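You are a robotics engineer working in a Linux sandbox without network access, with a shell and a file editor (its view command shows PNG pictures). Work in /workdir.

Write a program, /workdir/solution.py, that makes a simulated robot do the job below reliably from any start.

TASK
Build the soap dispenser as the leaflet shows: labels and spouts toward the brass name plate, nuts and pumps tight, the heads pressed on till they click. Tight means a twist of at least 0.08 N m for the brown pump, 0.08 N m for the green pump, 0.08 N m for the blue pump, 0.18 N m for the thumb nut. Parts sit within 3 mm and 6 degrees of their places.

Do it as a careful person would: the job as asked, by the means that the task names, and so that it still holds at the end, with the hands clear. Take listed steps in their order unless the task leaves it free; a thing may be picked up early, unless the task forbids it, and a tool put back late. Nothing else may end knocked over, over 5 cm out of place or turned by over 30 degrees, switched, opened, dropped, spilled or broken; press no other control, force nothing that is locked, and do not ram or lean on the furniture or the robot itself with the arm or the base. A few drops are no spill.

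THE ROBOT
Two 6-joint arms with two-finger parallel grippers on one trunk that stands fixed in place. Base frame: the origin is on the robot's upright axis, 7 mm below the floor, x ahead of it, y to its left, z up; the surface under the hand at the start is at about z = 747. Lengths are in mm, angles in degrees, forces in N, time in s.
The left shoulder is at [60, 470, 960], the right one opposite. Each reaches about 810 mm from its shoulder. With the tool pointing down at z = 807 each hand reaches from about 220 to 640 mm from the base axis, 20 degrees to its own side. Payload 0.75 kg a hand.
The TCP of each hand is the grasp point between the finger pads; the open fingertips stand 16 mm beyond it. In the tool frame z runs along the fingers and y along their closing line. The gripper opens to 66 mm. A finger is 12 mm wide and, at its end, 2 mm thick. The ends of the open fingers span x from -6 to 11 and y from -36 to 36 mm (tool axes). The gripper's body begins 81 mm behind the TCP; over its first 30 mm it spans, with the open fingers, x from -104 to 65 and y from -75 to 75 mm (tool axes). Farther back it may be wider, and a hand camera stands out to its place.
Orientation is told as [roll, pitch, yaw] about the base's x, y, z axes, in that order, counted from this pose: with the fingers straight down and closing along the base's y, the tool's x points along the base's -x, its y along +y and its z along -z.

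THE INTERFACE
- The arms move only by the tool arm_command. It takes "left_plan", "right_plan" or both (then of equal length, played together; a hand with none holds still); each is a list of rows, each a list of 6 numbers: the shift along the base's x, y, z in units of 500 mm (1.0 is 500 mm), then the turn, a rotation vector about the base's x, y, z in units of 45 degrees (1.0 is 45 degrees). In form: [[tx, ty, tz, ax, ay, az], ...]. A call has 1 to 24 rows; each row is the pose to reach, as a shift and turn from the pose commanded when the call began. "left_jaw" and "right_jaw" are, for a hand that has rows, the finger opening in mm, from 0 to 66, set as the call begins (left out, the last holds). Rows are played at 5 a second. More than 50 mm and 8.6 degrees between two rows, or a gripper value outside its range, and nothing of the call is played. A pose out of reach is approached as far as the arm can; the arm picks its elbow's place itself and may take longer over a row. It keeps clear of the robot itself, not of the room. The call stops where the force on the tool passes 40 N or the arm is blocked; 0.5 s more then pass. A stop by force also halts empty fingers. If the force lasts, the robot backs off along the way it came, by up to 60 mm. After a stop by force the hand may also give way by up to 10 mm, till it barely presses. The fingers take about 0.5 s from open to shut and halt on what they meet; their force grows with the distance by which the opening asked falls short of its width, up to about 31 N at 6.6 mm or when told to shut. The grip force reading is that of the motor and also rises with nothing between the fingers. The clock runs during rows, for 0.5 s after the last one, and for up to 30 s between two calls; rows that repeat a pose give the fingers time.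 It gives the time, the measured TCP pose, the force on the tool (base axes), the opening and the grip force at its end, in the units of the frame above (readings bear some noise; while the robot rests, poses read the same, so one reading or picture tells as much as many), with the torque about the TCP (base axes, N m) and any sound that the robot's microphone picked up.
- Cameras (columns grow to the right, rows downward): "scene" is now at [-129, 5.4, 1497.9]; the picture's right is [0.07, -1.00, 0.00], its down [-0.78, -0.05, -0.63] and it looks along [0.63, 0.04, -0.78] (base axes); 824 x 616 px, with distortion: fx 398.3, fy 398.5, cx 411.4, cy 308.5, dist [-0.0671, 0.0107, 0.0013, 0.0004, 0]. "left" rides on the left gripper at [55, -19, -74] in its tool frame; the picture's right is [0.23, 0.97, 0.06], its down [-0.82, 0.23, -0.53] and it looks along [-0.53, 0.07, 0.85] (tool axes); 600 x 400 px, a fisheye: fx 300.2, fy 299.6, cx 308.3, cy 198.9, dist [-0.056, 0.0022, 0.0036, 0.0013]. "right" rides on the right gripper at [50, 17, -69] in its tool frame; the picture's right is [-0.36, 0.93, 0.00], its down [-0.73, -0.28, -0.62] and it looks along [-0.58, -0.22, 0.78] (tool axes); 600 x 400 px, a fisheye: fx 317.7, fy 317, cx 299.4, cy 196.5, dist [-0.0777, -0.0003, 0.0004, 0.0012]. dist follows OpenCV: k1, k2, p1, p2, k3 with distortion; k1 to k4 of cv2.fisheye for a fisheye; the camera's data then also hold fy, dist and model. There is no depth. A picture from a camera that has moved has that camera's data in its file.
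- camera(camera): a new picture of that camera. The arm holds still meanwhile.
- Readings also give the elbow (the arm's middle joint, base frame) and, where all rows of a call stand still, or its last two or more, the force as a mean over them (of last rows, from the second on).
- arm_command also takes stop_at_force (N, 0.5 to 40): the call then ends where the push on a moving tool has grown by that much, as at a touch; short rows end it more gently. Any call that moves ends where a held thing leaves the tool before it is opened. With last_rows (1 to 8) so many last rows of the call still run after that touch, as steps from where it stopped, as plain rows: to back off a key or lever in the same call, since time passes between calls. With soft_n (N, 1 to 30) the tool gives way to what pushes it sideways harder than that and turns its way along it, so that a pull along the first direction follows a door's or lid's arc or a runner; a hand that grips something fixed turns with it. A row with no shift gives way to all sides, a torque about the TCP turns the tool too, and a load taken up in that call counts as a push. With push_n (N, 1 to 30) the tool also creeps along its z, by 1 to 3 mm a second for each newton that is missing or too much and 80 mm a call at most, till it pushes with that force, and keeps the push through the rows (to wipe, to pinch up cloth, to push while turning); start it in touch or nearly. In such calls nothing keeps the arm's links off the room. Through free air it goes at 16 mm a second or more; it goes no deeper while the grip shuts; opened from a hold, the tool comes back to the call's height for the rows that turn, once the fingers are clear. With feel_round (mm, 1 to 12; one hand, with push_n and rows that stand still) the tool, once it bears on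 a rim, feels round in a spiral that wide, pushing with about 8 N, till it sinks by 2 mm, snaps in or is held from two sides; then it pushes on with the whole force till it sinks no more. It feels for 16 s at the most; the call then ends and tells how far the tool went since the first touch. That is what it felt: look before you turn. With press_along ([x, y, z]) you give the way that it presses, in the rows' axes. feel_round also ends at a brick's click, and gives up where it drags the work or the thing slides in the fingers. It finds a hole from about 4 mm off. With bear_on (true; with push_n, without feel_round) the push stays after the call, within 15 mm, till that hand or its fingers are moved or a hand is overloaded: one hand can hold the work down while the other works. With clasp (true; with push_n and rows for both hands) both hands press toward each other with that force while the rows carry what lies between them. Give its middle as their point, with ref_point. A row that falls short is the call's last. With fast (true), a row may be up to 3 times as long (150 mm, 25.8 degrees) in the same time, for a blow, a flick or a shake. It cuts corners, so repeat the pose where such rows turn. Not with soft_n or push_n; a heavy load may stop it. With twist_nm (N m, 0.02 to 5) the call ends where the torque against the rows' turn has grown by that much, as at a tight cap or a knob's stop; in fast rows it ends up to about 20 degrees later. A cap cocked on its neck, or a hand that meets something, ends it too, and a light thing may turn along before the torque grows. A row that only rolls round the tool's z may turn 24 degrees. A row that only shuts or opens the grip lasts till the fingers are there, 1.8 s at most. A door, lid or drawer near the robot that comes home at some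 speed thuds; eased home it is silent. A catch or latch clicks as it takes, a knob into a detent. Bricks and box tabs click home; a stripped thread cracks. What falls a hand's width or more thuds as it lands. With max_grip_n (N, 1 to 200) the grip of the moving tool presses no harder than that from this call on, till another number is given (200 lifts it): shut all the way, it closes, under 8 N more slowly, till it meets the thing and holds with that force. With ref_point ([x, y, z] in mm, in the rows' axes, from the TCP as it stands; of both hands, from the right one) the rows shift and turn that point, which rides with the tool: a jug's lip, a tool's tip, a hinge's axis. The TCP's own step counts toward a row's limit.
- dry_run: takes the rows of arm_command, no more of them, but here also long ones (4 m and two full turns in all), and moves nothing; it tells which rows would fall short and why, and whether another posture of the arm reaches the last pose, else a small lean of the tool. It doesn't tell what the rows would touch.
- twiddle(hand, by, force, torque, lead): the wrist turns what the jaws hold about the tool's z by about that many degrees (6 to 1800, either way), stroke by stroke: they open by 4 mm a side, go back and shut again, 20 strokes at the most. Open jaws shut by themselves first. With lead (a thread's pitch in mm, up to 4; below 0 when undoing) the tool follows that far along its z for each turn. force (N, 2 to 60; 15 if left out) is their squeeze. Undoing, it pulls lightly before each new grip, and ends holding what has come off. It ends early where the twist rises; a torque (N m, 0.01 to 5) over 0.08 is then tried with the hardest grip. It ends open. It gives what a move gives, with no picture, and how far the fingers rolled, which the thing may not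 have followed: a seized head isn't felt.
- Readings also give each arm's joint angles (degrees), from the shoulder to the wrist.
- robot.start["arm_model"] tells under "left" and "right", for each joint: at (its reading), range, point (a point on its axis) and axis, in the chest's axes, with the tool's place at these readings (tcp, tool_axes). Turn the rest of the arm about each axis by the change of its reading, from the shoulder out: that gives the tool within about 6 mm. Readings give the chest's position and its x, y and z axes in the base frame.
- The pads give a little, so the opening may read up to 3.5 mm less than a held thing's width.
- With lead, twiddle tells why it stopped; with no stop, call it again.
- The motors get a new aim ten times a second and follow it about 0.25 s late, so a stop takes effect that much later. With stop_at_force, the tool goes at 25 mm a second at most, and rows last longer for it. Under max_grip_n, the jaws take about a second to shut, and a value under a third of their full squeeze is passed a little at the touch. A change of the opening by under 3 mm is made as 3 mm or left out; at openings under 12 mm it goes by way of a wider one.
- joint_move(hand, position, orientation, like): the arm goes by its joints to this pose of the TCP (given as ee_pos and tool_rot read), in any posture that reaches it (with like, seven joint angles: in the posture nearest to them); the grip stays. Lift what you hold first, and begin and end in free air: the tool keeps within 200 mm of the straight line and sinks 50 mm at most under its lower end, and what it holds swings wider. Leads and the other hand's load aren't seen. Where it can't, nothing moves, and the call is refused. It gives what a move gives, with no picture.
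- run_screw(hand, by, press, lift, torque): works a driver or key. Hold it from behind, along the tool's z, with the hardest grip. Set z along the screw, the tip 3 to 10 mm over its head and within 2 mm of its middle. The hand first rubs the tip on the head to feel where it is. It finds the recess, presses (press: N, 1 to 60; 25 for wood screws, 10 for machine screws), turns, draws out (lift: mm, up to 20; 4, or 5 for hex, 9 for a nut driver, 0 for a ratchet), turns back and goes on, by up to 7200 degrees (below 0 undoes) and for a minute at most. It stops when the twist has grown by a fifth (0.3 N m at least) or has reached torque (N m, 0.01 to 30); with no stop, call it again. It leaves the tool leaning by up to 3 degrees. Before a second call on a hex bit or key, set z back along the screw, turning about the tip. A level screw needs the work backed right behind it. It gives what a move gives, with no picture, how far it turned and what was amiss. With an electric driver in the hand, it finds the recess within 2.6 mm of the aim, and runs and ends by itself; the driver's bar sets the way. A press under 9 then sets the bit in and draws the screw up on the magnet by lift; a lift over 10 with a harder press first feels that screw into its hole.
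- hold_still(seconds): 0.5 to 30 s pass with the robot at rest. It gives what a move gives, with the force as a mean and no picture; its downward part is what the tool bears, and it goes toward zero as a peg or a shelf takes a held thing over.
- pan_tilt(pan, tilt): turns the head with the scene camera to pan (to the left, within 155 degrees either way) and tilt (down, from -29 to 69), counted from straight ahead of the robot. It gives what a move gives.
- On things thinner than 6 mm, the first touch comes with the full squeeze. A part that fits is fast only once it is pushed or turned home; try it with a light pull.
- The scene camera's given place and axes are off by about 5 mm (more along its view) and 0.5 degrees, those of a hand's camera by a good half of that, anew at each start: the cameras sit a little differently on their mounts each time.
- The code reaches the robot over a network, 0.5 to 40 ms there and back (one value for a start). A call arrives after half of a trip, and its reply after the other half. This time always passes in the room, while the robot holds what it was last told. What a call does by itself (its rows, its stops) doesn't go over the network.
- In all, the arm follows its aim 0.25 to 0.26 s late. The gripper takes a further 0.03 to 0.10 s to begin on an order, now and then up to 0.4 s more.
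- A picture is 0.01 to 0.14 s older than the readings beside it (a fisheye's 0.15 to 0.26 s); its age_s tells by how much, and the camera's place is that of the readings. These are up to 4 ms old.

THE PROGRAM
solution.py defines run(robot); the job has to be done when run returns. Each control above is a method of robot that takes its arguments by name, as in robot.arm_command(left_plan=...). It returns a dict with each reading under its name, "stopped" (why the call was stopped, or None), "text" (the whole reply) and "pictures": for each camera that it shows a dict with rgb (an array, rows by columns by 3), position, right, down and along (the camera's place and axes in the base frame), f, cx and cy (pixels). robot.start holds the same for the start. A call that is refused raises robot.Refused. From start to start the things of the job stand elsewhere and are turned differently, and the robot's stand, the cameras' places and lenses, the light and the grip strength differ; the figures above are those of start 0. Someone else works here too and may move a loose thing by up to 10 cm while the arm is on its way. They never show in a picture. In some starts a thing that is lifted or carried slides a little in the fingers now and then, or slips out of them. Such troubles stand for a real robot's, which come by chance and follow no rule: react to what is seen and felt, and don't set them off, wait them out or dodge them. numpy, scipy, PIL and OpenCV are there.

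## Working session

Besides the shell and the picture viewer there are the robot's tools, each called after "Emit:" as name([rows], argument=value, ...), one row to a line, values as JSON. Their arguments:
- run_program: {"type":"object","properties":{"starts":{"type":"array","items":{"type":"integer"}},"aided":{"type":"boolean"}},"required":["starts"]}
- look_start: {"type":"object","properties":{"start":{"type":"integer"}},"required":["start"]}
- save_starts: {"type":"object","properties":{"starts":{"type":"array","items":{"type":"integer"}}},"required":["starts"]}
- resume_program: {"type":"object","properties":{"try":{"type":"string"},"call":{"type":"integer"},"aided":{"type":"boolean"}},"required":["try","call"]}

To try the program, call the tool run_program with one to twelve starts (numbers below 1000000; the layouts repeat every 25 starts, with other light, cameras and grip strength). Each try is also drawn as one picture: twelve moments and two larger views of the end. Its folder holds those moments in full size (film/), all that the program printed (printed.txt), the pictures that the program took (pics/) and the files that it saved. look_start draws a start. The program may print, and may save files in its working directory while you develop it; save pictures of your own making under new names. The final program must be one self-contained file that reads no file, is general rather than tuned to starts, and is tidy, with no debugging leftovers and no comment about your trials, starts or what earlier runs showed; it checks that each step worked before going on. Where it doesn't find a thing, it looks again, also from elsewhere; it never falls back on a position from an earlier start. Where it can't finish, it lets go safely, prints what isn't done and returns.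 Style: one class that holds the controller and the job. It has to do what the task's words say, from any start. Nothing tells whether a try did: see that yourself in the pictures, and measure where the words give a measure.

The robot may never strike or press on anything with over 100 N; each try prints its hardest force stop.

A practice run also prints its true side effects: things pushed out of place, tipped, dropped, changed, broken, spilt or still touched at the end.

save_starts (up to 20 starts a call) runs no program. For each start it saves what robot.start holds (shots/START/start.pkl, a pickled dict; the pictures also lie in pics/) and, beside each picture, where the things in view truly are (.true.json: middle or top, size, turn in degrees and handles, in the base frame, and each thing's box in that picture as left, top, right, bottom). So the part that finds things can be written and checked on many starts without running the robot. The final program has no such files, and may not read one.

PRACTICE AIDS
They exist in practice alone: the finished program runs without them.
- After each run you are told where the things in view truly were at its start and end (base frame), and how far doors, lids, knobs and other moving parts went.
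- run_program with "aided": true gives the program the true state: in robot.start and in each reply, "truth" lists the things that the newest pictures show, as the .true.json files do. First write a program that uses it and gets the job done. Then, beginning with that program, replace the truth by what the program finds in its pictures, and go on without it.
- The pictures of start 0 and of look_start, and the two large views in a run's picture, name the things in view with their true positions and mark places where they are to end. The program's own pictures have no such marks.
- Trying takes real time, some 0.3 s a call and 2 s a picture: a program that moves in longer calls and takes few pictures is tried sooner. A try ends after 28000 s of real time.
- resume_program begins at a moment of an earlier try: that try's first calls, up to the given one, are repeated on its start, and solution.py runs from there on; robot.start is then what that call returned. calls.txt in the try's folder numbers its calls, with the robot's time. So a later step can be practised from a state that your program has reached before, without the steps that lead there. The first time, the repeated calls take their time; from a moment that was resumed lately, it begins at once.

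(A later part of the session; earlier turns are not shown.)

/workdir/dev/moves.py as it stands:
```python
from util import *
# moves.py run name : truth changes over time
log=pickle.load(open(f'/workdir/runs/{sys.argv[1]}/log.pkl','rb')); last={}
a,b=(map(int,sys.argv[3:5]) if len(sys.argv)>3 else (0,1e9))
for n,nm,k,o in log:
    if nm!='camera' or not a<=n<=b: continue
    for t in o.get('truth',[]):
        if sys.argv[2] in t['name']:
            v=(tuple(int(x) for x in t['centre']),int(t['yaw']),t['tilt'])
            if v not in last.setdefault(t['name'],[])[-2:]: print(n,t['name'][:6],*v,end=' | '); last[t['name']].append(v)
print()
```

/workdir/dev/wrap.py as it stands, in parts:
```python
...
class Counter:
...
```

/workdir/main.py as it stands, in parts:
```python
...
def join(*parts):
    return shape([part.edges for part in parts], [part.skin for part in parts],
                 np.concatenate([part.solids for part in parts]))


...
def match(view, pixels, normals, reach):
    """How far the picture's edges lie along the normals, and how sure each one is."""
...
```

View /workdir/v/a.png

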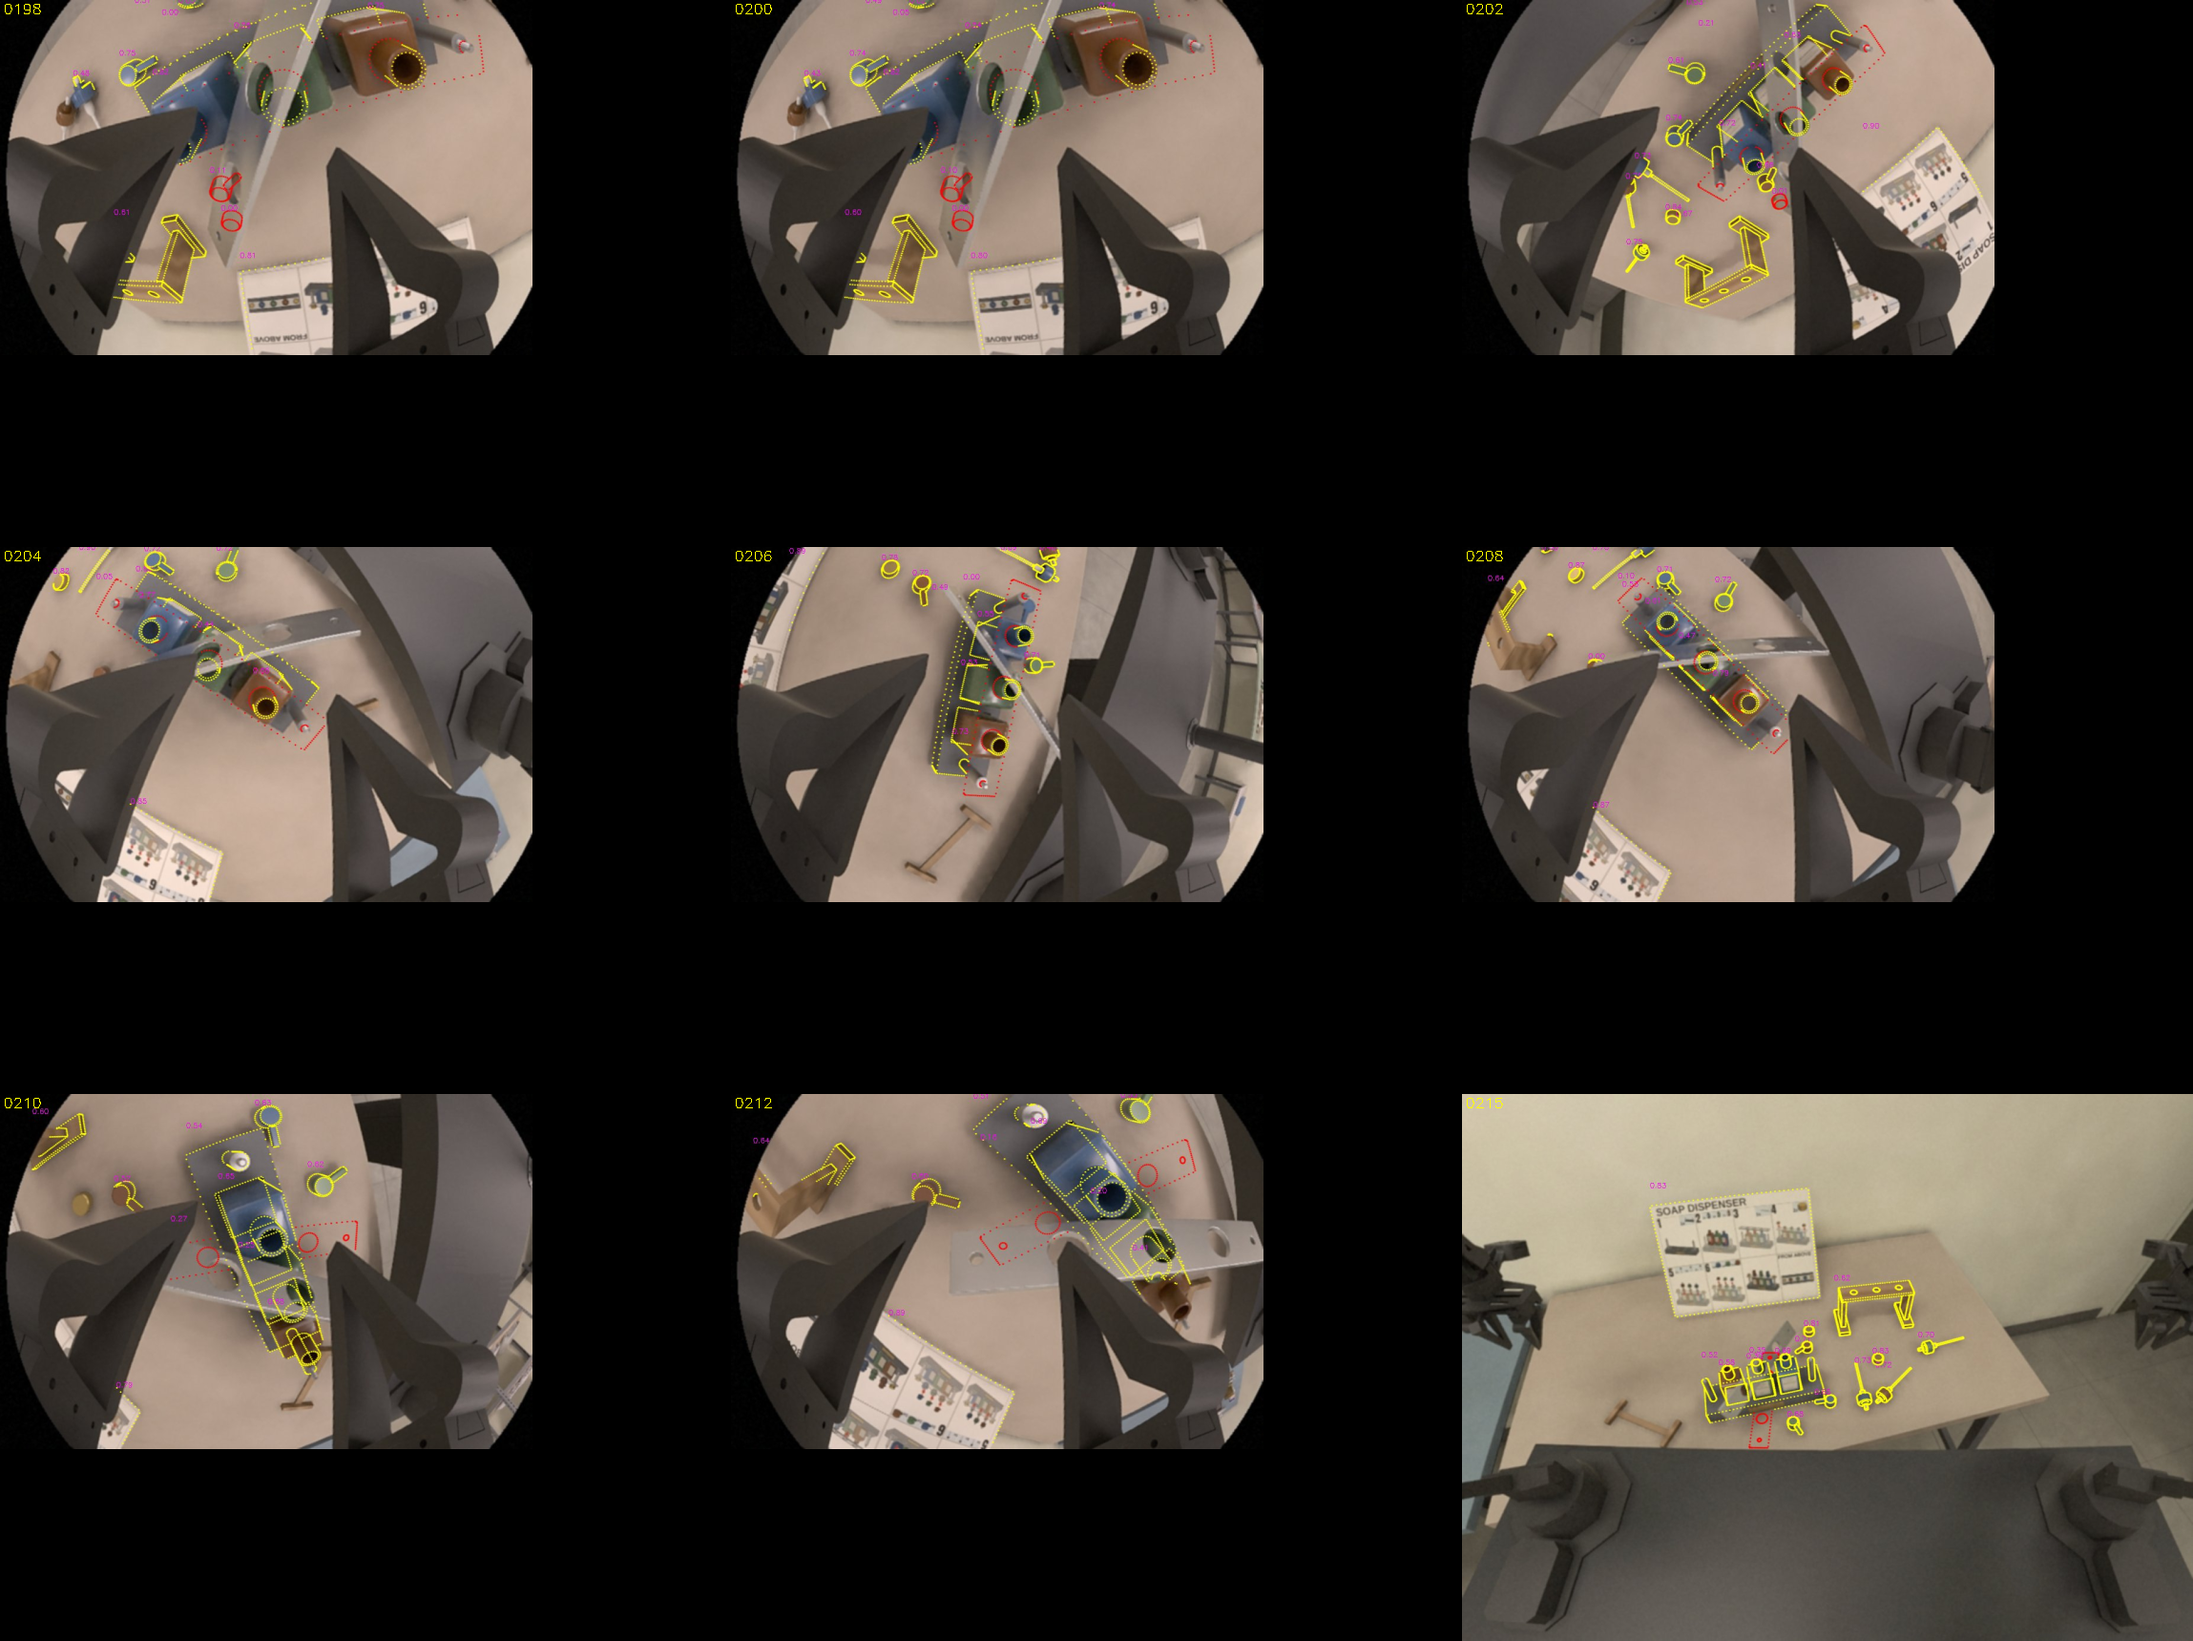

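```bash
cd /workdir && cat > dev/t75.py <<'E'
import glob,re,collections,sys
C=collections.Counter(); n=0
for f in sorted(glob.glob('runs/*/dev.txt')):
    s=open(f).read()
    if 'DROP' in s or 'BEGIN brown bottle' not in s or int(f[5:8])<20: continue
    n+=1; cur=None; out=[]; L=s.split('\n')
    for i,l in enumerate(L):
        m=re.match(r'\[\d+\] (gripped|stroke) (\w+) (\w+)',l)
        if m and m[1]=='gripped': cur=m[3]
        if 'stopped:' in l and 'left the tool' in l and l.startswith('['):
            w=[x for x in L[i:i+4] if 'TROUBLE' in x]; w=w[0].split('TROUBLE')[1].split(' < ')[1:4] if w else ['-']
            out.append(f"{cur}:{'/'.join(w)}"); C[cur]+=1
    if out: print(f[5:17],*out)
print(n,C)
E
python dev/t75.py | cut -c1-200
```

```text
034_start0/d bottle:glide/pick/fetch
034_start11/ bar:follow_route/travel/fetch
034_start3/d bottle:glide/pick/fetch nut:glide/pick/relay nut:follow_route/travel/relay
036_start12/ bar:follow_route/travel/fetch
036_start13/ nut:glide/pick/fetch
036_start15/ bar:glide/pick/fetch pump:glide/pick/fetch
036_start18/ 13:-
039_start30/ nut:- nut:- pump:glide/settle/line_up pump:follow_route/travel/relay pump:follow_route/travel/relay
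039_start49/ bottle:glide/pick/relay
043_start69/ bar:glide/pick/fetch
044_start78/ 13:- pump:follow_route/travel/relay
044_start91/ 13:-
044_start96/ bottle:glide/pick/fetch
047_start128 13:-
047_start130 bottle:glide/pick/fetch
047_start131 stand:glide/pick/relay bottle:glide/pick/fetch
049_start142 bar:follow_route/travel/fetch
049_start143 13:-
049_start144 bar:follow_route/travel/fetch bar:glide/pick/fetch
049_start145 bar:follow_route/travel/fetch bar:follow_route/travel/fetch
049_start148 13:-
84 Counter({'bar': 9, 'bottle': 6, '13': 6, 'nut': 5, 'pump': 5, 'stand': 1})
```

```bash
cd /workdir && python dev/moves.py 053_start155 'lock bar' | cut -c1-900; awk '/BEGIN lock bar/,/RESULT lock bar/' runs/053_start155/dev.txt | grep "DROP\|move \|gripped\|TROUBLE" | cut -c1-110 | head -30; python dev/moves.py 053_start154 'blue pump head' | cut -c1-1200
```

```text
4 lock b (341, 364, 748) 96 0 | 497 lock b (339, 366, 819) 96 0 | 503 lock b (200, 81, 49) -92 0 | 
[484] move lock bar left 1.5 [368.32  34.15 844.12] 40 9.2 [ 0.  0. 70.]
[493] gripped lock bar 37.4 [-0.29  0.33 -1.55  0.1   0.07  0.07]
[498] DROP lock bar [353.02  65.37 972.92]
[500] TROUBLE let_fall < follow_route < travel < fetch < mount < install
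[638] TROUBLE find < set_aside < fetch < mount < install
[732] TROUBLE set_aside < fetch < mount < install
[1300] TROUBLE set_aside < fetch < mount < install
[1559] TROUBLE set_aside < fetch < mount < install
[1562] TROUBLE set_aside < fetch < mount < install
[1565] TROUBLE set_aside < fetch < mount < install
[1568] TROUBLE set_aside < fetch < mount < install
[1571] TROUBLE set_aside < fetch < mount < install
4 blue p (552, -55, 758) -166 0 | 116 blue p (555, -55, 835) -166 1 | 119 blue p (327, -118, 829) -29 0 | 127 blue p (328, -119, 758) -29 0 | 324 blue p (308, -125, 758) -5 0 | 1324 blue p (306, -126, 758) -4 0 | 1341 blue p (303, -125, 828) -14 0 | 1344 blue p (402, -275, 828) 92 1 | 1352 blue p (404, -274, 758) 92 0 | 1432 blue p (404, -274, 829) 92 0 | 1434 blue p (581, -362, 830) 31 0 | 1441 blue p (578, -358, 758) 31 0 | 1549 blue p (579, -358, 831) 30 0 | 1555 blue p (543, -82, 758) 124 180 | 1599 blue p (493, -141, 758) 110 180 | 1615 blue p (435, -186, 758) 110 180 | 1627 blue p (364, -212, 758) 108 180 | 1642 blue p (344, -242, 758) 109 180 | 1660 blue p (328, -208, 758) 108 180 | 1677 blue p (350, -236, 758) 108 180 | 1693 blue p (323, -211, 758) 107 180 | 1707 blue p (353, -236, 758) 112 180 | 1720 blue p (326, -215, 758) 112 180 | 1734 blue p (354, -235, 758) 111 180 | 1752 blue p (388, -221, 758) 111 180 | 1763 blue p (356, -234, 758) 109 180 | 1776 blue p (377, -207, 758) 108 180 | 1789 blue p (363, -238, 758) 108 180 | 1801 blue p (385, -209, 758) 106 180 | 1817 blue p (358, -228, 758) 109 180 | 1834 blue p (383, -206, 758) 108 180 | 1870 blue p (387, -172, 758) 107 
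```

```bash
cd /workdir && cat > dev/t76.py <<'E'
import glob,re,sys
for f in sorted(glob.glob(f'runs/{sys.argv[1]}_*/dev.txt')):
    out=[]
    for l in open(f):
        m=re.match(r'\[(\d+)\] move (\w+) (\w+) (left|right) ([\d.]+) \[(.*?)\] (\d+)',l)
        if m: out.append((m[2][0]+m[3][0].upper() if m[2]+' '+m[3]!=cur else '')+m[7]) if 'cur' in dir() else 0
        elif 'DROP' in l: out.append('!')
        elif l.startswith('Trouble') and 'practice' not in l: out.append('T')
        elif m:=re.match(r'\[(\d+)\] BEGIN (\w+ \w+)',l): out=[]; cur=m[2]; n=m[1]
        elif 'RESULT' in l and l[0]=='[' and len(out)>6: print(f[14:17],n,cur,' '.join(out)[:150],l.split()[-2])
E
python dev/t76.py 053; python dev/moves.py 053_start156 'green pump head' | rev | cut -c1-150 | rev;  grep -h -A3 "DROP second nut\|DROP green head" runs/053_start156/dev.txt | cut -c1-100
```

```text
152 520 first nut 26 ! 30 T 30 30 30 26 T 30 30 30 30 26 T 26 26 T 26 ok
152 905 second nut 26 26 T 26 26 ! T T T T T T T FAIL
153 102 green bottle 46 ! 52 fN26 gP32 46 T 46 T 46 46 ok
153 426 lock bar 40 ! 40 T 40 ! 48 40 ok
153 517 first nut 26 ! 30 30 30 30 30 T 30 30 30 30 30 T 30 30 30 30 26 T 26 26 26 26 ok
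153 1580 brown head 25 25 ! 48 20 20 48 48 T 25 ok
154 164 brown bottle 46 ! 28 28 bB21 21 46 ok
154 305 green bottle 46 ! 52 52 52 52 52 T 52 52 52 52 52 T 52 52 52 52 52 T 52 T T T T T FAIL
154 604 blue bottle 46 ! 21 T 46 46 46 ok
154 712 lock bar 40 T 40 T 40 T 40 ! ok
154 929 second nut 26 ! T T 26 T 26 ok
154 1302 brown head 25 ! bH25 gP32 25 T gB52 20 bH25 48 25 ok
154 1532 blue head 25 ! pS48 14 30 30 30 30 T 30 30 30 30 30 T 30 30 30 30 30 T 14 30 gB46 30 30 30 T 30 30 30 30 30 T 30 30 30 30 30 T 30 30 30 30 gP32 30 T 14 30 30 30 FAIL
155 214 green bottle 46 ! sN26 52 52 52 fN26 46 46 ok
155 484 lock bar 40 ! T T T T T T T T FAIL
156 538 second nut 26 ! T T T T T T T T FAIL
156 1337 blue pump 32 ! 17 17 17 17 17 T 17 17 17 bH25 32 32 ok
156 1675 brown head 25 25 T 25 T 25 T 25 ! 48 25 ok
157 433 lock bar 40 ! 40 T 40 40 40 ! ok
157 1208 brown head 25 ! 20 20 20 20 48 T 25 ok
158 347 first nut 26 ! 30 26 26 26 sN26 bH25 26 T 26 ok
158 639 second nut 26 T 26 26 ! 26 26 26 26 ok
158 1421 brown head 25 ! 14 20 48 48 25 ok
158 1609 green head 25 25 ! T T T T T T T T FAIL
159 399 lock bar 40 ! 40 T 40 T 48 40 ! 40 ok
159 1136 brown head 25 25 ! 30 30 30 14 30 T 14 30 30 14 30 T 14 30 30 30 30 T 14 14 30 30 30 T 48 20 48 48 25 ok
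159 1649 green head 25 ! 48 20 20 48 25 ok
159 1835 blue head 25 ! 48 T T T T T T T T FAIL
[550] DROP second nut [454.06 206.76 928.21]
[552] heard: thud
Trouble: practice drop
[552] TROUBLE let_fall < follow_route < travel < fetch < mount < install
--
[1937] DROP green head [358.47  54.89 985.12]
[1938] heard: thud, thud, thud
Trouble: practice drop
[1939] TROUBLE let_fall < follow_route < travel < fetch < mount < installbash: rev: command not found
bash: rev: command not found
Exception ignored on flushing sys.stdout:
BrokenPipeError: [Errno 32] Broken pipe
```

```bash
cd /workdir && ls runs/053_start15{2,3,4,6,9}/trouble*.pkl | sed 's/.*start//; s/.pkl//; s/trouble//' | tr '\n' ' '; cat dev/dry.py | head -60; cat dev/t50.py
```

```text
152/1000 152/1076 152/1149 152/1226 152/1303 152/1387 152/1460 152/1538 152/1589 152/1729 152/175 152/1878 152/199 152/1993 152/2070 152/2150 152/305 152/391 152/426 152/538 152/552 152/603 152/680 152/718 152/951 153/1031 153/119 153/1224 153/1344 153/1488 153/1622 153/1738 153/1806 153/1957 153/2026 153/231 153/238 153/327 153/443 153/448 153/464 153/532 153/605 153/681 153/776 154/1122 154/1257 154/1321 154/1378 154/1552 154/1660 154/1734 154/180 154/1801 154/1898 154/1968 154/2037 154/2127 154/2197 154/321 154/414 154/495 154/572 154/589 154/592 154/595 154/598 154/601 154/619 154/626 154/68 154/719 154/728 154/737 154/755 154/780 154/794 154/943 154/956 154/965 154/983 156/1008 156/1084 156/1153 156/1175 156/1289 156/1357 156/1485 156/1706 156/1719 156/1737 156/1757 156/193 156/1939 156/2023 156/2097 156/304 156/324 156/390 156/552 156/628 156/707 156/785 156/81 156/856 156/937 159/1044 159/1183 159/1269 159/1354 159/1419 159/1486 159/150 159/1664 159/181 159/1849 159/1873 159/1944 159/2011 159/2087 159/2157 159/2301 159/2328 159/2353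 159/307 159/420 159/429 159/443 159/479 159/531 159/675 159/802 159/866 from util import *
import traceback
class Dry(Dispenser):
    def note(s,w,*a):
        if w=='move': s.out.append(f"{short(a[0])}{a[1].name[0]}{a[2]:.1f}"); s.moves+=1
        if w=='site': s.out.append(f'site{a[0]:.0f}{a[1][:2].astype(int)}{a[2]:.1f}')
        if w=='trouble': s.out.append('TROUBLE('+str(sys.exc_info()[1])+')')
    def look(s,arm=None):
        s.looks+=1
        for t in s.things: t.fit=t.trust=.8
    def play(s,arm,path,jaw=None,force=None,**o):
        arm.joints=np.array(path[-1]); s.rows+=len(path)+3.5
        if force is not None and force[2]<-16 and s.current.kind=="head": s.current.fast=True
        if jaw is not None: s.reading[arm.name+'_opening']=jaw
        return False
    def roll(s,arm,angle,*a,**o): arm.joints=np.r_[arm.joints[:5],min(angle,160)]; return True
    def jaw(s,arm,o): s.reading[arm.name+'_opening']=o or arm.grip.width-1
    def survey(s): pass
    def twist(s,arm): return .4
    def seated(s,t): return True
if __name__=='__main__':
  import io,contextlib
  for i in map(int,sys.argv[2:]):
    d=surveyed(i); d.__class__=Dry; d.out=[]; d.looks=d.rows=d.moves=0; d.robot=Record(Refused=KeyError); d.random=np.random.default_rng(int(sys.argv[1])); t0=time.time()
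    for t in [d.base]+d.bottles: t.votes[0]+=1000
    with contextlib.redirect_stdout(io.StringIO()):
        try: d.build()
        except Exception: d.out.append(traceback.format_exc())
    print(i,'OK' if all(t.done for t in d.parts) else 'FAIL',f'cpu {time.time()-t0:.0f} moves {d.moves} rows {d.rows:.0f}',' '.join(d.out)[:420],flush=True)
    topmap(d,f'/tmp/top{i}.png')
from dry import *
d,truth=load(sys.argv[1]); d.__class__=Dry; d.out=[]; d.looks=d.rows=d.moves=0
d.mishaps=3; t=[x for x in d.things if x.name==sys.argv[2]][0]
print(d.pose(t), t.trust, t.upset, t.votes)
print([(u['name'],u['centre'],u['yaw'],u['tilt']) for u in truth.values() if kind_of(u['name']) in (t.kind,'rest','base','stand')])
topmap(d)
for a in d.arms:
    g,c=d.takings(a,t,t.grips,d.obstacles(t)); print(a.name,len(g),c[:5])
    g,c=d.takings(a,t,pinches(t),d.obstacles(t)); print(a.name,'pinch',len(g),c[:5])
print('access',d.access(t,d.obstacles(t)), 'blocker', getattr(d.blocker(t,()),'name',None))
sp,c=d.free_spots(t,t.rests[:1],d.reserved+[placed(STAND_PLACE,d.home)]); print('spots',len(sp))
m=d.plan_relay(t,t.rests[:1],()); print('relay',m and m.cost)
m=d.plan_tug(t); print('tug',m and m.cost)
```

```bash
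cd /workdir; ls; wc -l src/*; cat build.sh mk.sh final.py dry.sh; ls runs | tail -30
```

```text
__pycache__
build.sh
cams.py
crop.py
dev
drop.sh
dry.sh
ds
e
ex
final.py
lg
lq
main.py
mk.sh
mont.py
pics
pt
rt
runs
shots
show.sh
sm
solution.py
src
start0
syn.sh
tab.py
v
   180 src/10_geometry.py
   237 src/20_shapes.py
   393 src/30_vision.py
   136 src/40_hand.py
   169 src/50_state.py
   224 src/55_seeing.py
   169 src/60_moving.py
   103 src/65_finding.py
   328 src/70_handling.py
   439 src/80_job.py
  2378 total
#!/bin/bash
cd /workdir && cat src/[0-9]*.py > main.py
#!/bin/bash
# mk.sh experiment.py [checkpoint.pkl]
cd /workdir && ./build.sh && { sed '/^def run(robot):/,$d' main.py; cat dev/wrap.py; echo "RESUME = '$2'"; cat ex/common.py $1; } > solution.py && python -m py_compile solution.py
[ -n "$2" ] && python -c "import pickle;print('call',pickle.load(open('$2','rb'))[0])"
true
"""Writes solution.py: main.py without the development notes."""
import ast,sys
src=open('/workdir/main.py').read(); L=src.split('\n'); drop=set()
for n in ast.walk(ast.parse(src)):
    if isinstance(n,ast.Expr) and isinstance(n.value,ast.Call) and getattr(n.value.func,'attr','')=='note': drop|=set(range(n.lineno-1,n.end_lineno))
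    if isinstance(n,ast.FunctionDef) and n.name=='note': drop|=set(range(n.lineno-1,n.end_lineno+2))
out='\n'.join(l for i,l in enumerate(L) if i not in drop)
compile(out,'solution.py','exec'); open(sys.argv[1],'w').write(out)
for i,l in enumerate(out.split('\n')):
    if len(l)>100: print(i+1,len(l),l)
#!/bin/bash
cd /workdir; ./build.sh; export OMP_NUM_THREADS=1 OPENBLAS_NUM_THREADS=1
python dev/dry.py ${1:-0} $(seq 0 2 24) > /tmp/a.txt 2>&1 &  python dev/dry.py ${1:-0} $(seq 1 2 24) > /tmp/b.txt 2>&1; wait; cat /tmp/a.txt /tmp/b.txt | sort -n > /tmp/dry.txt
047_start133
047_start135
047_start136
047_start137
047_start138
047_start139
048_start135
049_start140
049_start141
049_start142
049_start143
049_start144
049_start145
049_start146
049_start147
049_start148
049_start149
049_start150
049_start151
050_start144
051_start142
052_start145
053_start152
053_start153
053_start154
053_start155
053_start156
053_start157
053_start158
053_start159
```

```bash
cd /workdir; cat src/70_handling.py
```

```text
    # Planning moves

    def table_edge(self):
        """The outline of the bare table that has been seen, as an upright solid."""
        bare = np.uint8(self.bare > 0.3).reshape(len(set(self.cells[:, 0])), -1)
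        bare = cv2.morphologyEx(bare, cv2.MORPH_OPEN, np.ones((5, 5)), borderValue=0)
        return np.insert(ConvexHull(self.cells[bare.ravel() > 0, :2]).equations, 2, 0, 1)[None]

    def effort(self, arm, tools):
        tilt = slant(-tools[..., :3, 2])
        return strain(self.solve(arm, tools)) + np.where(tilt > 76, np.inf, (tilt / 50) ** 2)

    def takings(self, arm, thing, grips, others):
        """Grips on a thing where the hand fits in, and their costs: the easiest and some more."""
        tools = self.pose(thing) @ np.array([grip.pose for grip in grips])
        costs = self.effort(arm, tools) + [grip.cost for grip in grips]
        jaws = np.array([grip.jaw for grip in grips]) * np.isfinite(costs)
        solids = np.r_[others, self.solids(thing)]
        for jaw in set(jaws) - {0}:
            room = self.room(arm, self.solve(arm, tools[jaws == jaw]), hand_balls(jaw), solids)
            costs[jaws == jaw] += np.where(room < 0, np.inf, np.exp(-abs(room)))
        costs += self.random.uniform(0, 0.2 + self.mishaps, len(grips))
        usable = np.argsort(costs)[:np.isfinite(costs).sum()]
        usable = np.r_[usable[:40], self.random.permutation(usable[40:])[:40]]
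        return [grips[index] for index in usable], costs[usable]

    def access(self, thing, others):
        """The cost of the easiest way to take a thing from among these solids."""
        best = np.inf
        for arm in self.arms:
            for grip, cost in zip(*self.takings(arm, thing, thing.grips, others)):
                way = cost + 1.5 < best and self.way(arm, thing, thing.pose, grip, others, 0)
                best = min(best, cost + way.risk) if way else best
        return best

    def way(self, arm, thing, pose, grip, others, rise):
        """The shifts that lead out from a grip on a thing at this pose, and their risk.

        With a rise, the thing is in the dispenser and the way leads that far straight up.
        """
        tool, balls = pose @ grip.pose, hand_balls(grip.jaw)
        solids = others if thing.hand else np.r_[others, placed(thing.shape.solids, pose)]
        if self.room(arm, self.solve(arm, tool[None]), balls, solids)[0] < 0:
            return None
        flat = [unit(axis * (1, 1, 0)) for axis in (-tool[:3, 2], pose[:3, 2], -pose[:3, 2])]
        direct = [70 * Z, -80 * tool[:3, 2]] + [130 * pose[:3, 2]] * int(0.2 < pose[2, 2] < 0.98)
        outs, ways = direct + [size * axis for size in (70, 150) for axis in flat], []
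        for rank, out in enumerate([rise * Z] if rise else outs):
            shifts = np.outer((0, 0.12, 0.3, 0.5, 0.75, 1), out)
            if rank >= len(direct):
                shifts = shifts[[0, 1, 2, 3, 5, 5]] + np.outer((0, 12, 12, 12, 12, 60), Z)
            path = self.solve(arm, shift(shifts) @ tool)
            if headroom(path).min() < 0:
                continue
            room = self.room(arm, path, balls, solids[1:])
            if not rise:
                track = refined(np.r_[shifts, shifts[-1:] + 45 * Z], 4)
                load = clearance(others[1:], hull(thing, pose)[:, :3] + track[:, None]).min(-1)
                load -= np.minimum(np.where(length(track) < 20, -3, 3), load[0] - 2)
                room = np.minimum(room, load[1:].reshape(-1, 4).min(-1))
            if room.min() > 0 and room[-1] > 4:
                ways.append(Record(shifts=shifts, risk=rank / 5 + 3 * np.exp(-room / 3).max()))
                if room.min() > 4:
                    break
        return min(ways, key=lambda way: way.risk, default=None)

    def plan(self, thing, goals, grips, costs=0, rise=0, keep_off=()):
        """The easiest move of a thing to one of the goals: an arm, a grip and both ways."""
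        others, moves = self.obstacles(thing), []
        crowded = np.concatenate([others, *keep_off])
        for arm in [thing.hand] if thing.hand else self.arms:
            if thing.hand:
                usable = [altered(arm.grip, pose=invert(thing.pose))]
                taking, ways_in = 0, {0: Record(risk=0)}
            else:
                (usable, taking), ways_in = self.takings(arm, thing, grips, others), {}
            poses = np.reshape([grip.pose for grip in usable], (-1, 4, 4))
            totals = (taking + self.effort(arm, goals[:, None] @ poses)
                      + np.reshape(costs, (-1, 1)) + 0.2 * arm.parked)
            trials = np.zeros(len(goals))
            for row, column in zip(*np.unravel_index(np.argsort(totals, None), totals.shape)):
                total, grip = totals[row, column], usable[column]
                lowest = min((move.cost for move in moves), default=np.inf)
                if trials.sum() > 200 or total + 0.3 >= lowest:
                    break
                if trials[row] > 3 + 400 / len(goals):
                    continue
                if column not in ways_in:
                    ways_in[column] = self.way(arm, thing, self.pose(thing), grip, others,
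                                               thing.mounted and thing.fitting.rise)
                way_in = ways_in[column]
                way_out = way_in and self.way(arm, thing, goals[row], grip, crowded, rise)
                trials[row] += 20 if way_out else bool(way_in)
                if way_out:
                    moves.append(Record(arm=arm, grip=grip, goal=goals[row], way_in=way_in,
                                        way_out=way_out, cost=total + way_in.risk + way_out.risk))
        return min(moves, key=lambda move: move.cost, default=None)

    def seats(self, thing):
        """The poses on the base where a part may go and no other one is."""
        taken = [other.seat[:3, 3] for other in self.parts if other.mounted and other is not thing]
        return np.concatenate([shift(place) @ thing.fitting.spins for place in thing.places
                               if all(length(spot - place) > 5 for spot in taken)])

    def free_spots(self, thing, rests, keep_off):
        """Resting poses on bare table, and their costs for being near other things or the edge."""
        cells = self.cells[(self.bare > 0.3) & (self.cells[:, 0] < 620)
                           & (abs(self.cells[:, 1]) < 580)]
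        spots = (self.table.pose @ shift(self.random.choice(cells, 2500))
                 @ turn(Z, self.random.uniform(0, 360, 2500)) @ self.random.choice(rests, 2500))
        points = carry(spots, hull(thing, ROOM)[:, :3])
        margin = -clearance(self.table_edge(), points).max(-1) - (45 if thing.round else 30)
        solids = np.concatenate([self.obstacles(thing)[1:], placed(STAND_PLACE, self.home),
                                 *self.bar_rest, *keep_off])
        shadows = points * (1, 1, 0) + carry(self.table.pose, 6 * Z)
        room = np.minimum(clearance(solids, shadows), clearance(solids, points)).min(-1)
        fine = (room > 20 - 1.5 * self.mishaps) & (margin > -3 * self.mishaps)
        return spots[fine], 3 * np.exp(-room[fine] / 30) + 4 * np.exp(-margin[fine] / 30)

    def plan_mount(self, thing):
        """The move that takes a part to its seat, or the stand back to its place."""
        if not thing.fitting:
            return self.plan(thing, self.home[None], thing.grips)
        return self.plan(thing, self.site @ shift(Z * thing.fitting.fall) @ self.seats(thing),
                         [grip for grip in thing.grips if grip.final], rise=thing.fitting.rise)

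    def onward(self, thing, poses, site):
        """Each arm's effort to mount a part from each of these poses, by its reach alone."""
        tools = np.array([grip.pose for grip in thing.grips if grip.final])
        seats, efforts = site @ self.seats(thing)[:, None] @ tools, []
        for arm in self.arms:
            mounting = np.maximum(*[self.effort(arm, shift(Z * height) @ seats)
                                    for height in (0, thing.fitting.rise)]).min(0)
            best = np.argsort(mounting + self.random.uniform(0, 2, len(tools)))[:60]
            taking = self.effort(arm, poses[:, None] @ tools[best])
            efforts.append(np.min(taking + mounting[best], -1))
        return np.array(efforts)

    def plan_relay(self, thing, rests, waiting):
        """A move to a free spot away from the waiting things; if possible, one to mount from."""
        keep_off = self.reserved + [self.solids(other, 40) for other in waiting]
        spots, costs = self.free_spots(thing, rests, keep_off)
        costs += length(spots[:, :3, 3] - self.pose(thing)[:3, 3]) / 500
        costs += self.random.uniform(0, 0.5, len(costs))
        onward = self.onward(thing, spots, self.site) if thing.fitting else 0 * costs[None]
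        astray, moves = 12 + length(spots[:, :2, 3] - (330, 0)) / 40, []
        for _ in range(8):
            move = self.plan(thing, spots, thing.grips, costs + np.minimum(onward.min(0), astray),
                             keep_off=keep_off)
            if not move:
                break
            move.sequel = self.plan_mount(altered(thing, pose=move.goal, hand=None, mounted=False))
            if move.sequel:
                return move
            moves.append(move)
            spacing = length(spots[:, :3, 3] - move.goal[:3, 3])
            costs += 2 * (spacing < 50)
            onward[onward[:, spacing < 1].min(1).argmin()] += 2
        return moves[self.random.integers(len(moves))] if moves else None

    def plan_tug(self, thing):
        """A drag of a badly placed part into the open and toward an arm."""
        steps = np.concatenate([circle(24) * size for size in (35, 80)])
        tracks = shift(np.linspace(0 * steps, steps, 8, axis=1)) @ thing.pose
        points = carry(tracks, hull(thing, ROOM)[:, :3])
        room = np.minimum(clearance(self.obstacles(thing)[1:], points),
                          -clearance(self.table_edge(), points)).min(-1)
        span = np.min([length(points[:, -1].mean(1) - arm.shoulder[:3, 3]) for arm in self.arms], 0)
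        costs = abs(span - 480) / 25 + 8 * np.exp(-room[:, -1] / 30)
        free = room.min(-1) > np.minimum(room[:, 0] - 1, 8)
        return self.plan(thing, tracks[free, -1], pinches(thing), costs[free])

    # Picking up and putting down

    def confirm(self, arm, thing, planned):
        """Looks whether a thing still is where a move was planned for."""
        self.look(arm)
        if not thing.trust or max(departure(thing, self.pose(thing), planned)) > 15:
            raise RuntimeError(f"the {thing.name} isn't where it was")

    def shut(self, arm, thing):
        self.jaw(arm, 0)
        thing.views = []
        if abs(self.opening(arm) + 1 - arm.grip.width) > arm.grip.leeway:
            thing.trust, thing.fit, thing.upset = 0, 0, max(thing.upset, 1)
            raise RuntimeError(f"the grip missed the {thing.name}")

    def grasp(self, thing, move):
        """Closes a hand on a thing, and tells the thing's pose in it."""
        arm, grip, shifts, planned = move.arm, move.grip, move.way_in.shifts, self.pose(thing)
        self.note("move", thing, arm, move.cost, move.goal[:3, 3], grip.width,
                  slant(-(planned @ grip.pose)[:3, 2]), shifts[-1])
        arm.grip = grip
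        self.travel(arm, self.solve(arm, shift(shifts[-1]) @ planned @ grip.pose), grip.jaw)
        self.confirm(arm, thing, planned)
        path = self.solve(arm, shift(shifts) @ self.pose(thing) @ grip.pose)
        if self.room(arm, path, self.balls(arm), self.obstacles(thing)[1:]).min() < -4:
            raise RuntimeError(f"something has come in the way to the {thing.name}")
        if length(shifts[-1] * (1, 1, 0)) > 60:
            self.swing(arm, through([arm.joints, path[-2]]))
        self.settle(arm, shift(shifts[2]) @ self.pose(thing) @ grip.pose, 2)
        self.confirm(arm, thing, planned)
        self.settle(arm, self.pose(thing) @ grip.pose, 1.0, 8)
        held = invert(self.tool(arm)) @ self.pose(thing)
        self.shut(arm, thing)
        self.note("gripped", thing, self.opening(arm), gap(held, invert(grip.pose)))
        return shift(-Y * carry(held @ grip.pose, 11 * Z)) @ held

    def pick(self, thing, move):
        arm, held = move.arm, self.grasp(thing, move)
        self.assume(thing, held, (0.8, 0.3, 0.8, 0.7, 1, 0.7), hand=arm)
        arm.load, arm.sighted, start = thing, None, self.tool(arm)
        for offset in move.way_in.shifts[[1, -2, -1]]:
            self.glide(arm, shift(offset) @ start, 12)
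        self.look(arm)

    def holding(self, arm, pose):
        """The tool pose that brings the arm's load to this pose."""
        return pose @ invert(arm.load.pose)

    def release(self, arm, pose, sigma, under):
        thing, arm.load = arm.load, None
        thing.upset = int(under is self.table and thing.upset > 0)
        self.assume(thing, pose, sigma, under=under)
        self.let_go(arm)

    def let_go(self, arm):
        self.jaw(arm, arm.grip.jaw)
        self.retreat(arm)
        self.look(arm)

    def relay(self, thing, move):
        """Carries a thing to another place on the table."""
        arm, shifts = move.arm, move.way_out.shifts
        if not thing.hand:
            self.pick(thing, move)
        self.travel(arm, self.solve(arm, self.holding(arm, shift(shifts[-1]) @ move.goal)))
        self.look(arm)
        self.settle(arm, self.holding(arm, shift(shifts[1]) @ move.goal), 2)
        self.play(arm, self.line(arm, self.holding(arm, shift(-Z) @ move.goal), 3))
        self.push(arm, arm.joints, 0)
        self.jaw(arm, self.opening(arm) + 4)
        thing.trust = 0
        rest = self.table.pose @ grounded(thing.shape, invert(self.table.pose) @ move.goal)
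        self.release(arm, rest, (3, 3, 0.3, 0.2, 0.2, 5), self.table)

    def pull(self, thing, move):
        """Drags a thing along the table, as hard as that takes."""
        arm, aim = move.arm, move.goal @ invert(self.grasp(thing, move))
        ahead = unit(gap(aim, self.tool(arm))[:3] * (1, 1, 0))
        for force in range(5 * (thing is self.base), 22, 4):
            if gap(aim, self.tool(arm))[:3] @ ahead > 4:
                self.play(arm, self.line(arm, aim, 5) + give(arm.joints, force * ahead))
        self.push(arm, arm.joints, 0)
        thing.pose, thing.trust = shift(gap(self.tool(arm), aim)[:3] * (1, 1, 0)) @ move.goal, 0
        self.loosen(thing, (4, 4, 0, 0, 0, 3))
        arm.haven = self.tool(arm)[:3, 3] + move.way_out.shifts[-1]
        self.let_go(arm)

    def set_aside(self, thing, *waiting):
        """Moves a thing to a free spot. A neighbour that keeps the hand off it goes first.

        What can't be set down in its usual stance is laid on its side, or else dragged.
        """
        for attempt in range(9 if thing.fitting else 5):
            self.find(thing)
            taken = thing if attempt < 5 else altered(thing, grips=pinches(thing))
            if blocker := len(waiting) < 2 and attempt % 5 < 2 and self.blocker(taken, waiting):
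                self.set_aside(blocker, thing, *waiting)
            elif move := self.plan_relay(thing, thing.rests[:3 if attempt > 2 else 1], waiting):
                return self.relay(thing, move)
            elif attempt == 1 and len(waiting) < 2:
                self.make_room(thing, *waiting)
            elif move := attempt > 4 and self.plan_tug(thing):
                return self.pull(thing, move)
        thing.trust = GOOD_FIT
        raise RuntimeError(f"the {thing.name} can't be moved")

    def make_room(self, thing, *waiting):
        """Clears the other parts off a spot that a thing could go to, and go on from."""
        others, emptied = without(self.loose_parts(), (thing, *waiting)), copy(self)
        emptied.things = without(self.things, others)
        move = emptied.plan_relay(thing, thing.rests[:1], waiting)
        for other in others if move and move.sequel else ():
            if self.distance(other, placed(thing.shape.solids, move.goal)) < 45:
                arrived = altered(thing, pose=move.goal, mounted=False)
                self.set_aside(other, thing, arrived, *waiting)

    def put_down(self, thing):
        """Frees a hand of its load: in its usual stance, on its side, or at last as it hangs."""
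        hanging = grounded(thing.shape, shift(-self.pose(thing)[None, :3, 3]) @ self.pose(thing))
        for rests in (thing.rests[:1], thing.rests, hanging):
            for height in (0, 6, 12):
                if move := self.plan_relay(thing, shift(Z * height) @ rests, ()):
                    return self.relay(thing, move)
                thing.upset = 1
        raise RuntimeError(f"the {thing.name} can't be put down")

    def loose_parts(self):
        return [part for part in self.parts if not (part.mounted or part.hand or part is self.bar)]

    def distance(self, thing, solids):
        return clearance(solids, hull(thing, self.pose(thing))[:, :3]).min()

    def blocker(self, thing, waiting):
        """The neighbour that keeps the hands off a thing, if any. The stand is the last resort."""
        cost = min(self.access(thing, self.obstacles(thing)), 15)
        movable = self.loose_parts() + [self.stand] * int(cost + 2 * self.mishaps > 9)
        others = sorted(without(movable, (thing, *waiting)),
                        key=lambda other: self.distance(thing, self.solids(other)))[:5]
        if cost > 3.5 and others:
            for gone in [[other] for other in others] + [others[:count] for count in range(2, 6)]:
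                if self.access(thing, self.obstacles(thing, *gone)) < cost - 2.5:
                    return gone[-1]
        return None

    def restore_stand(self):
        """Puts the pump stand back if it has been moved."""
        for _ in range(5):
            self.find(self.stand)
            if length(gap(self.stand.pose, self.home)) < 22:
                return
            if move := self.plan_mount(self.stand):
                self.relay(self.stand, move)
            else:
                self.set_aside(self.stand)
        raise RuntimeError("the pump stand isn't back in its place")
```

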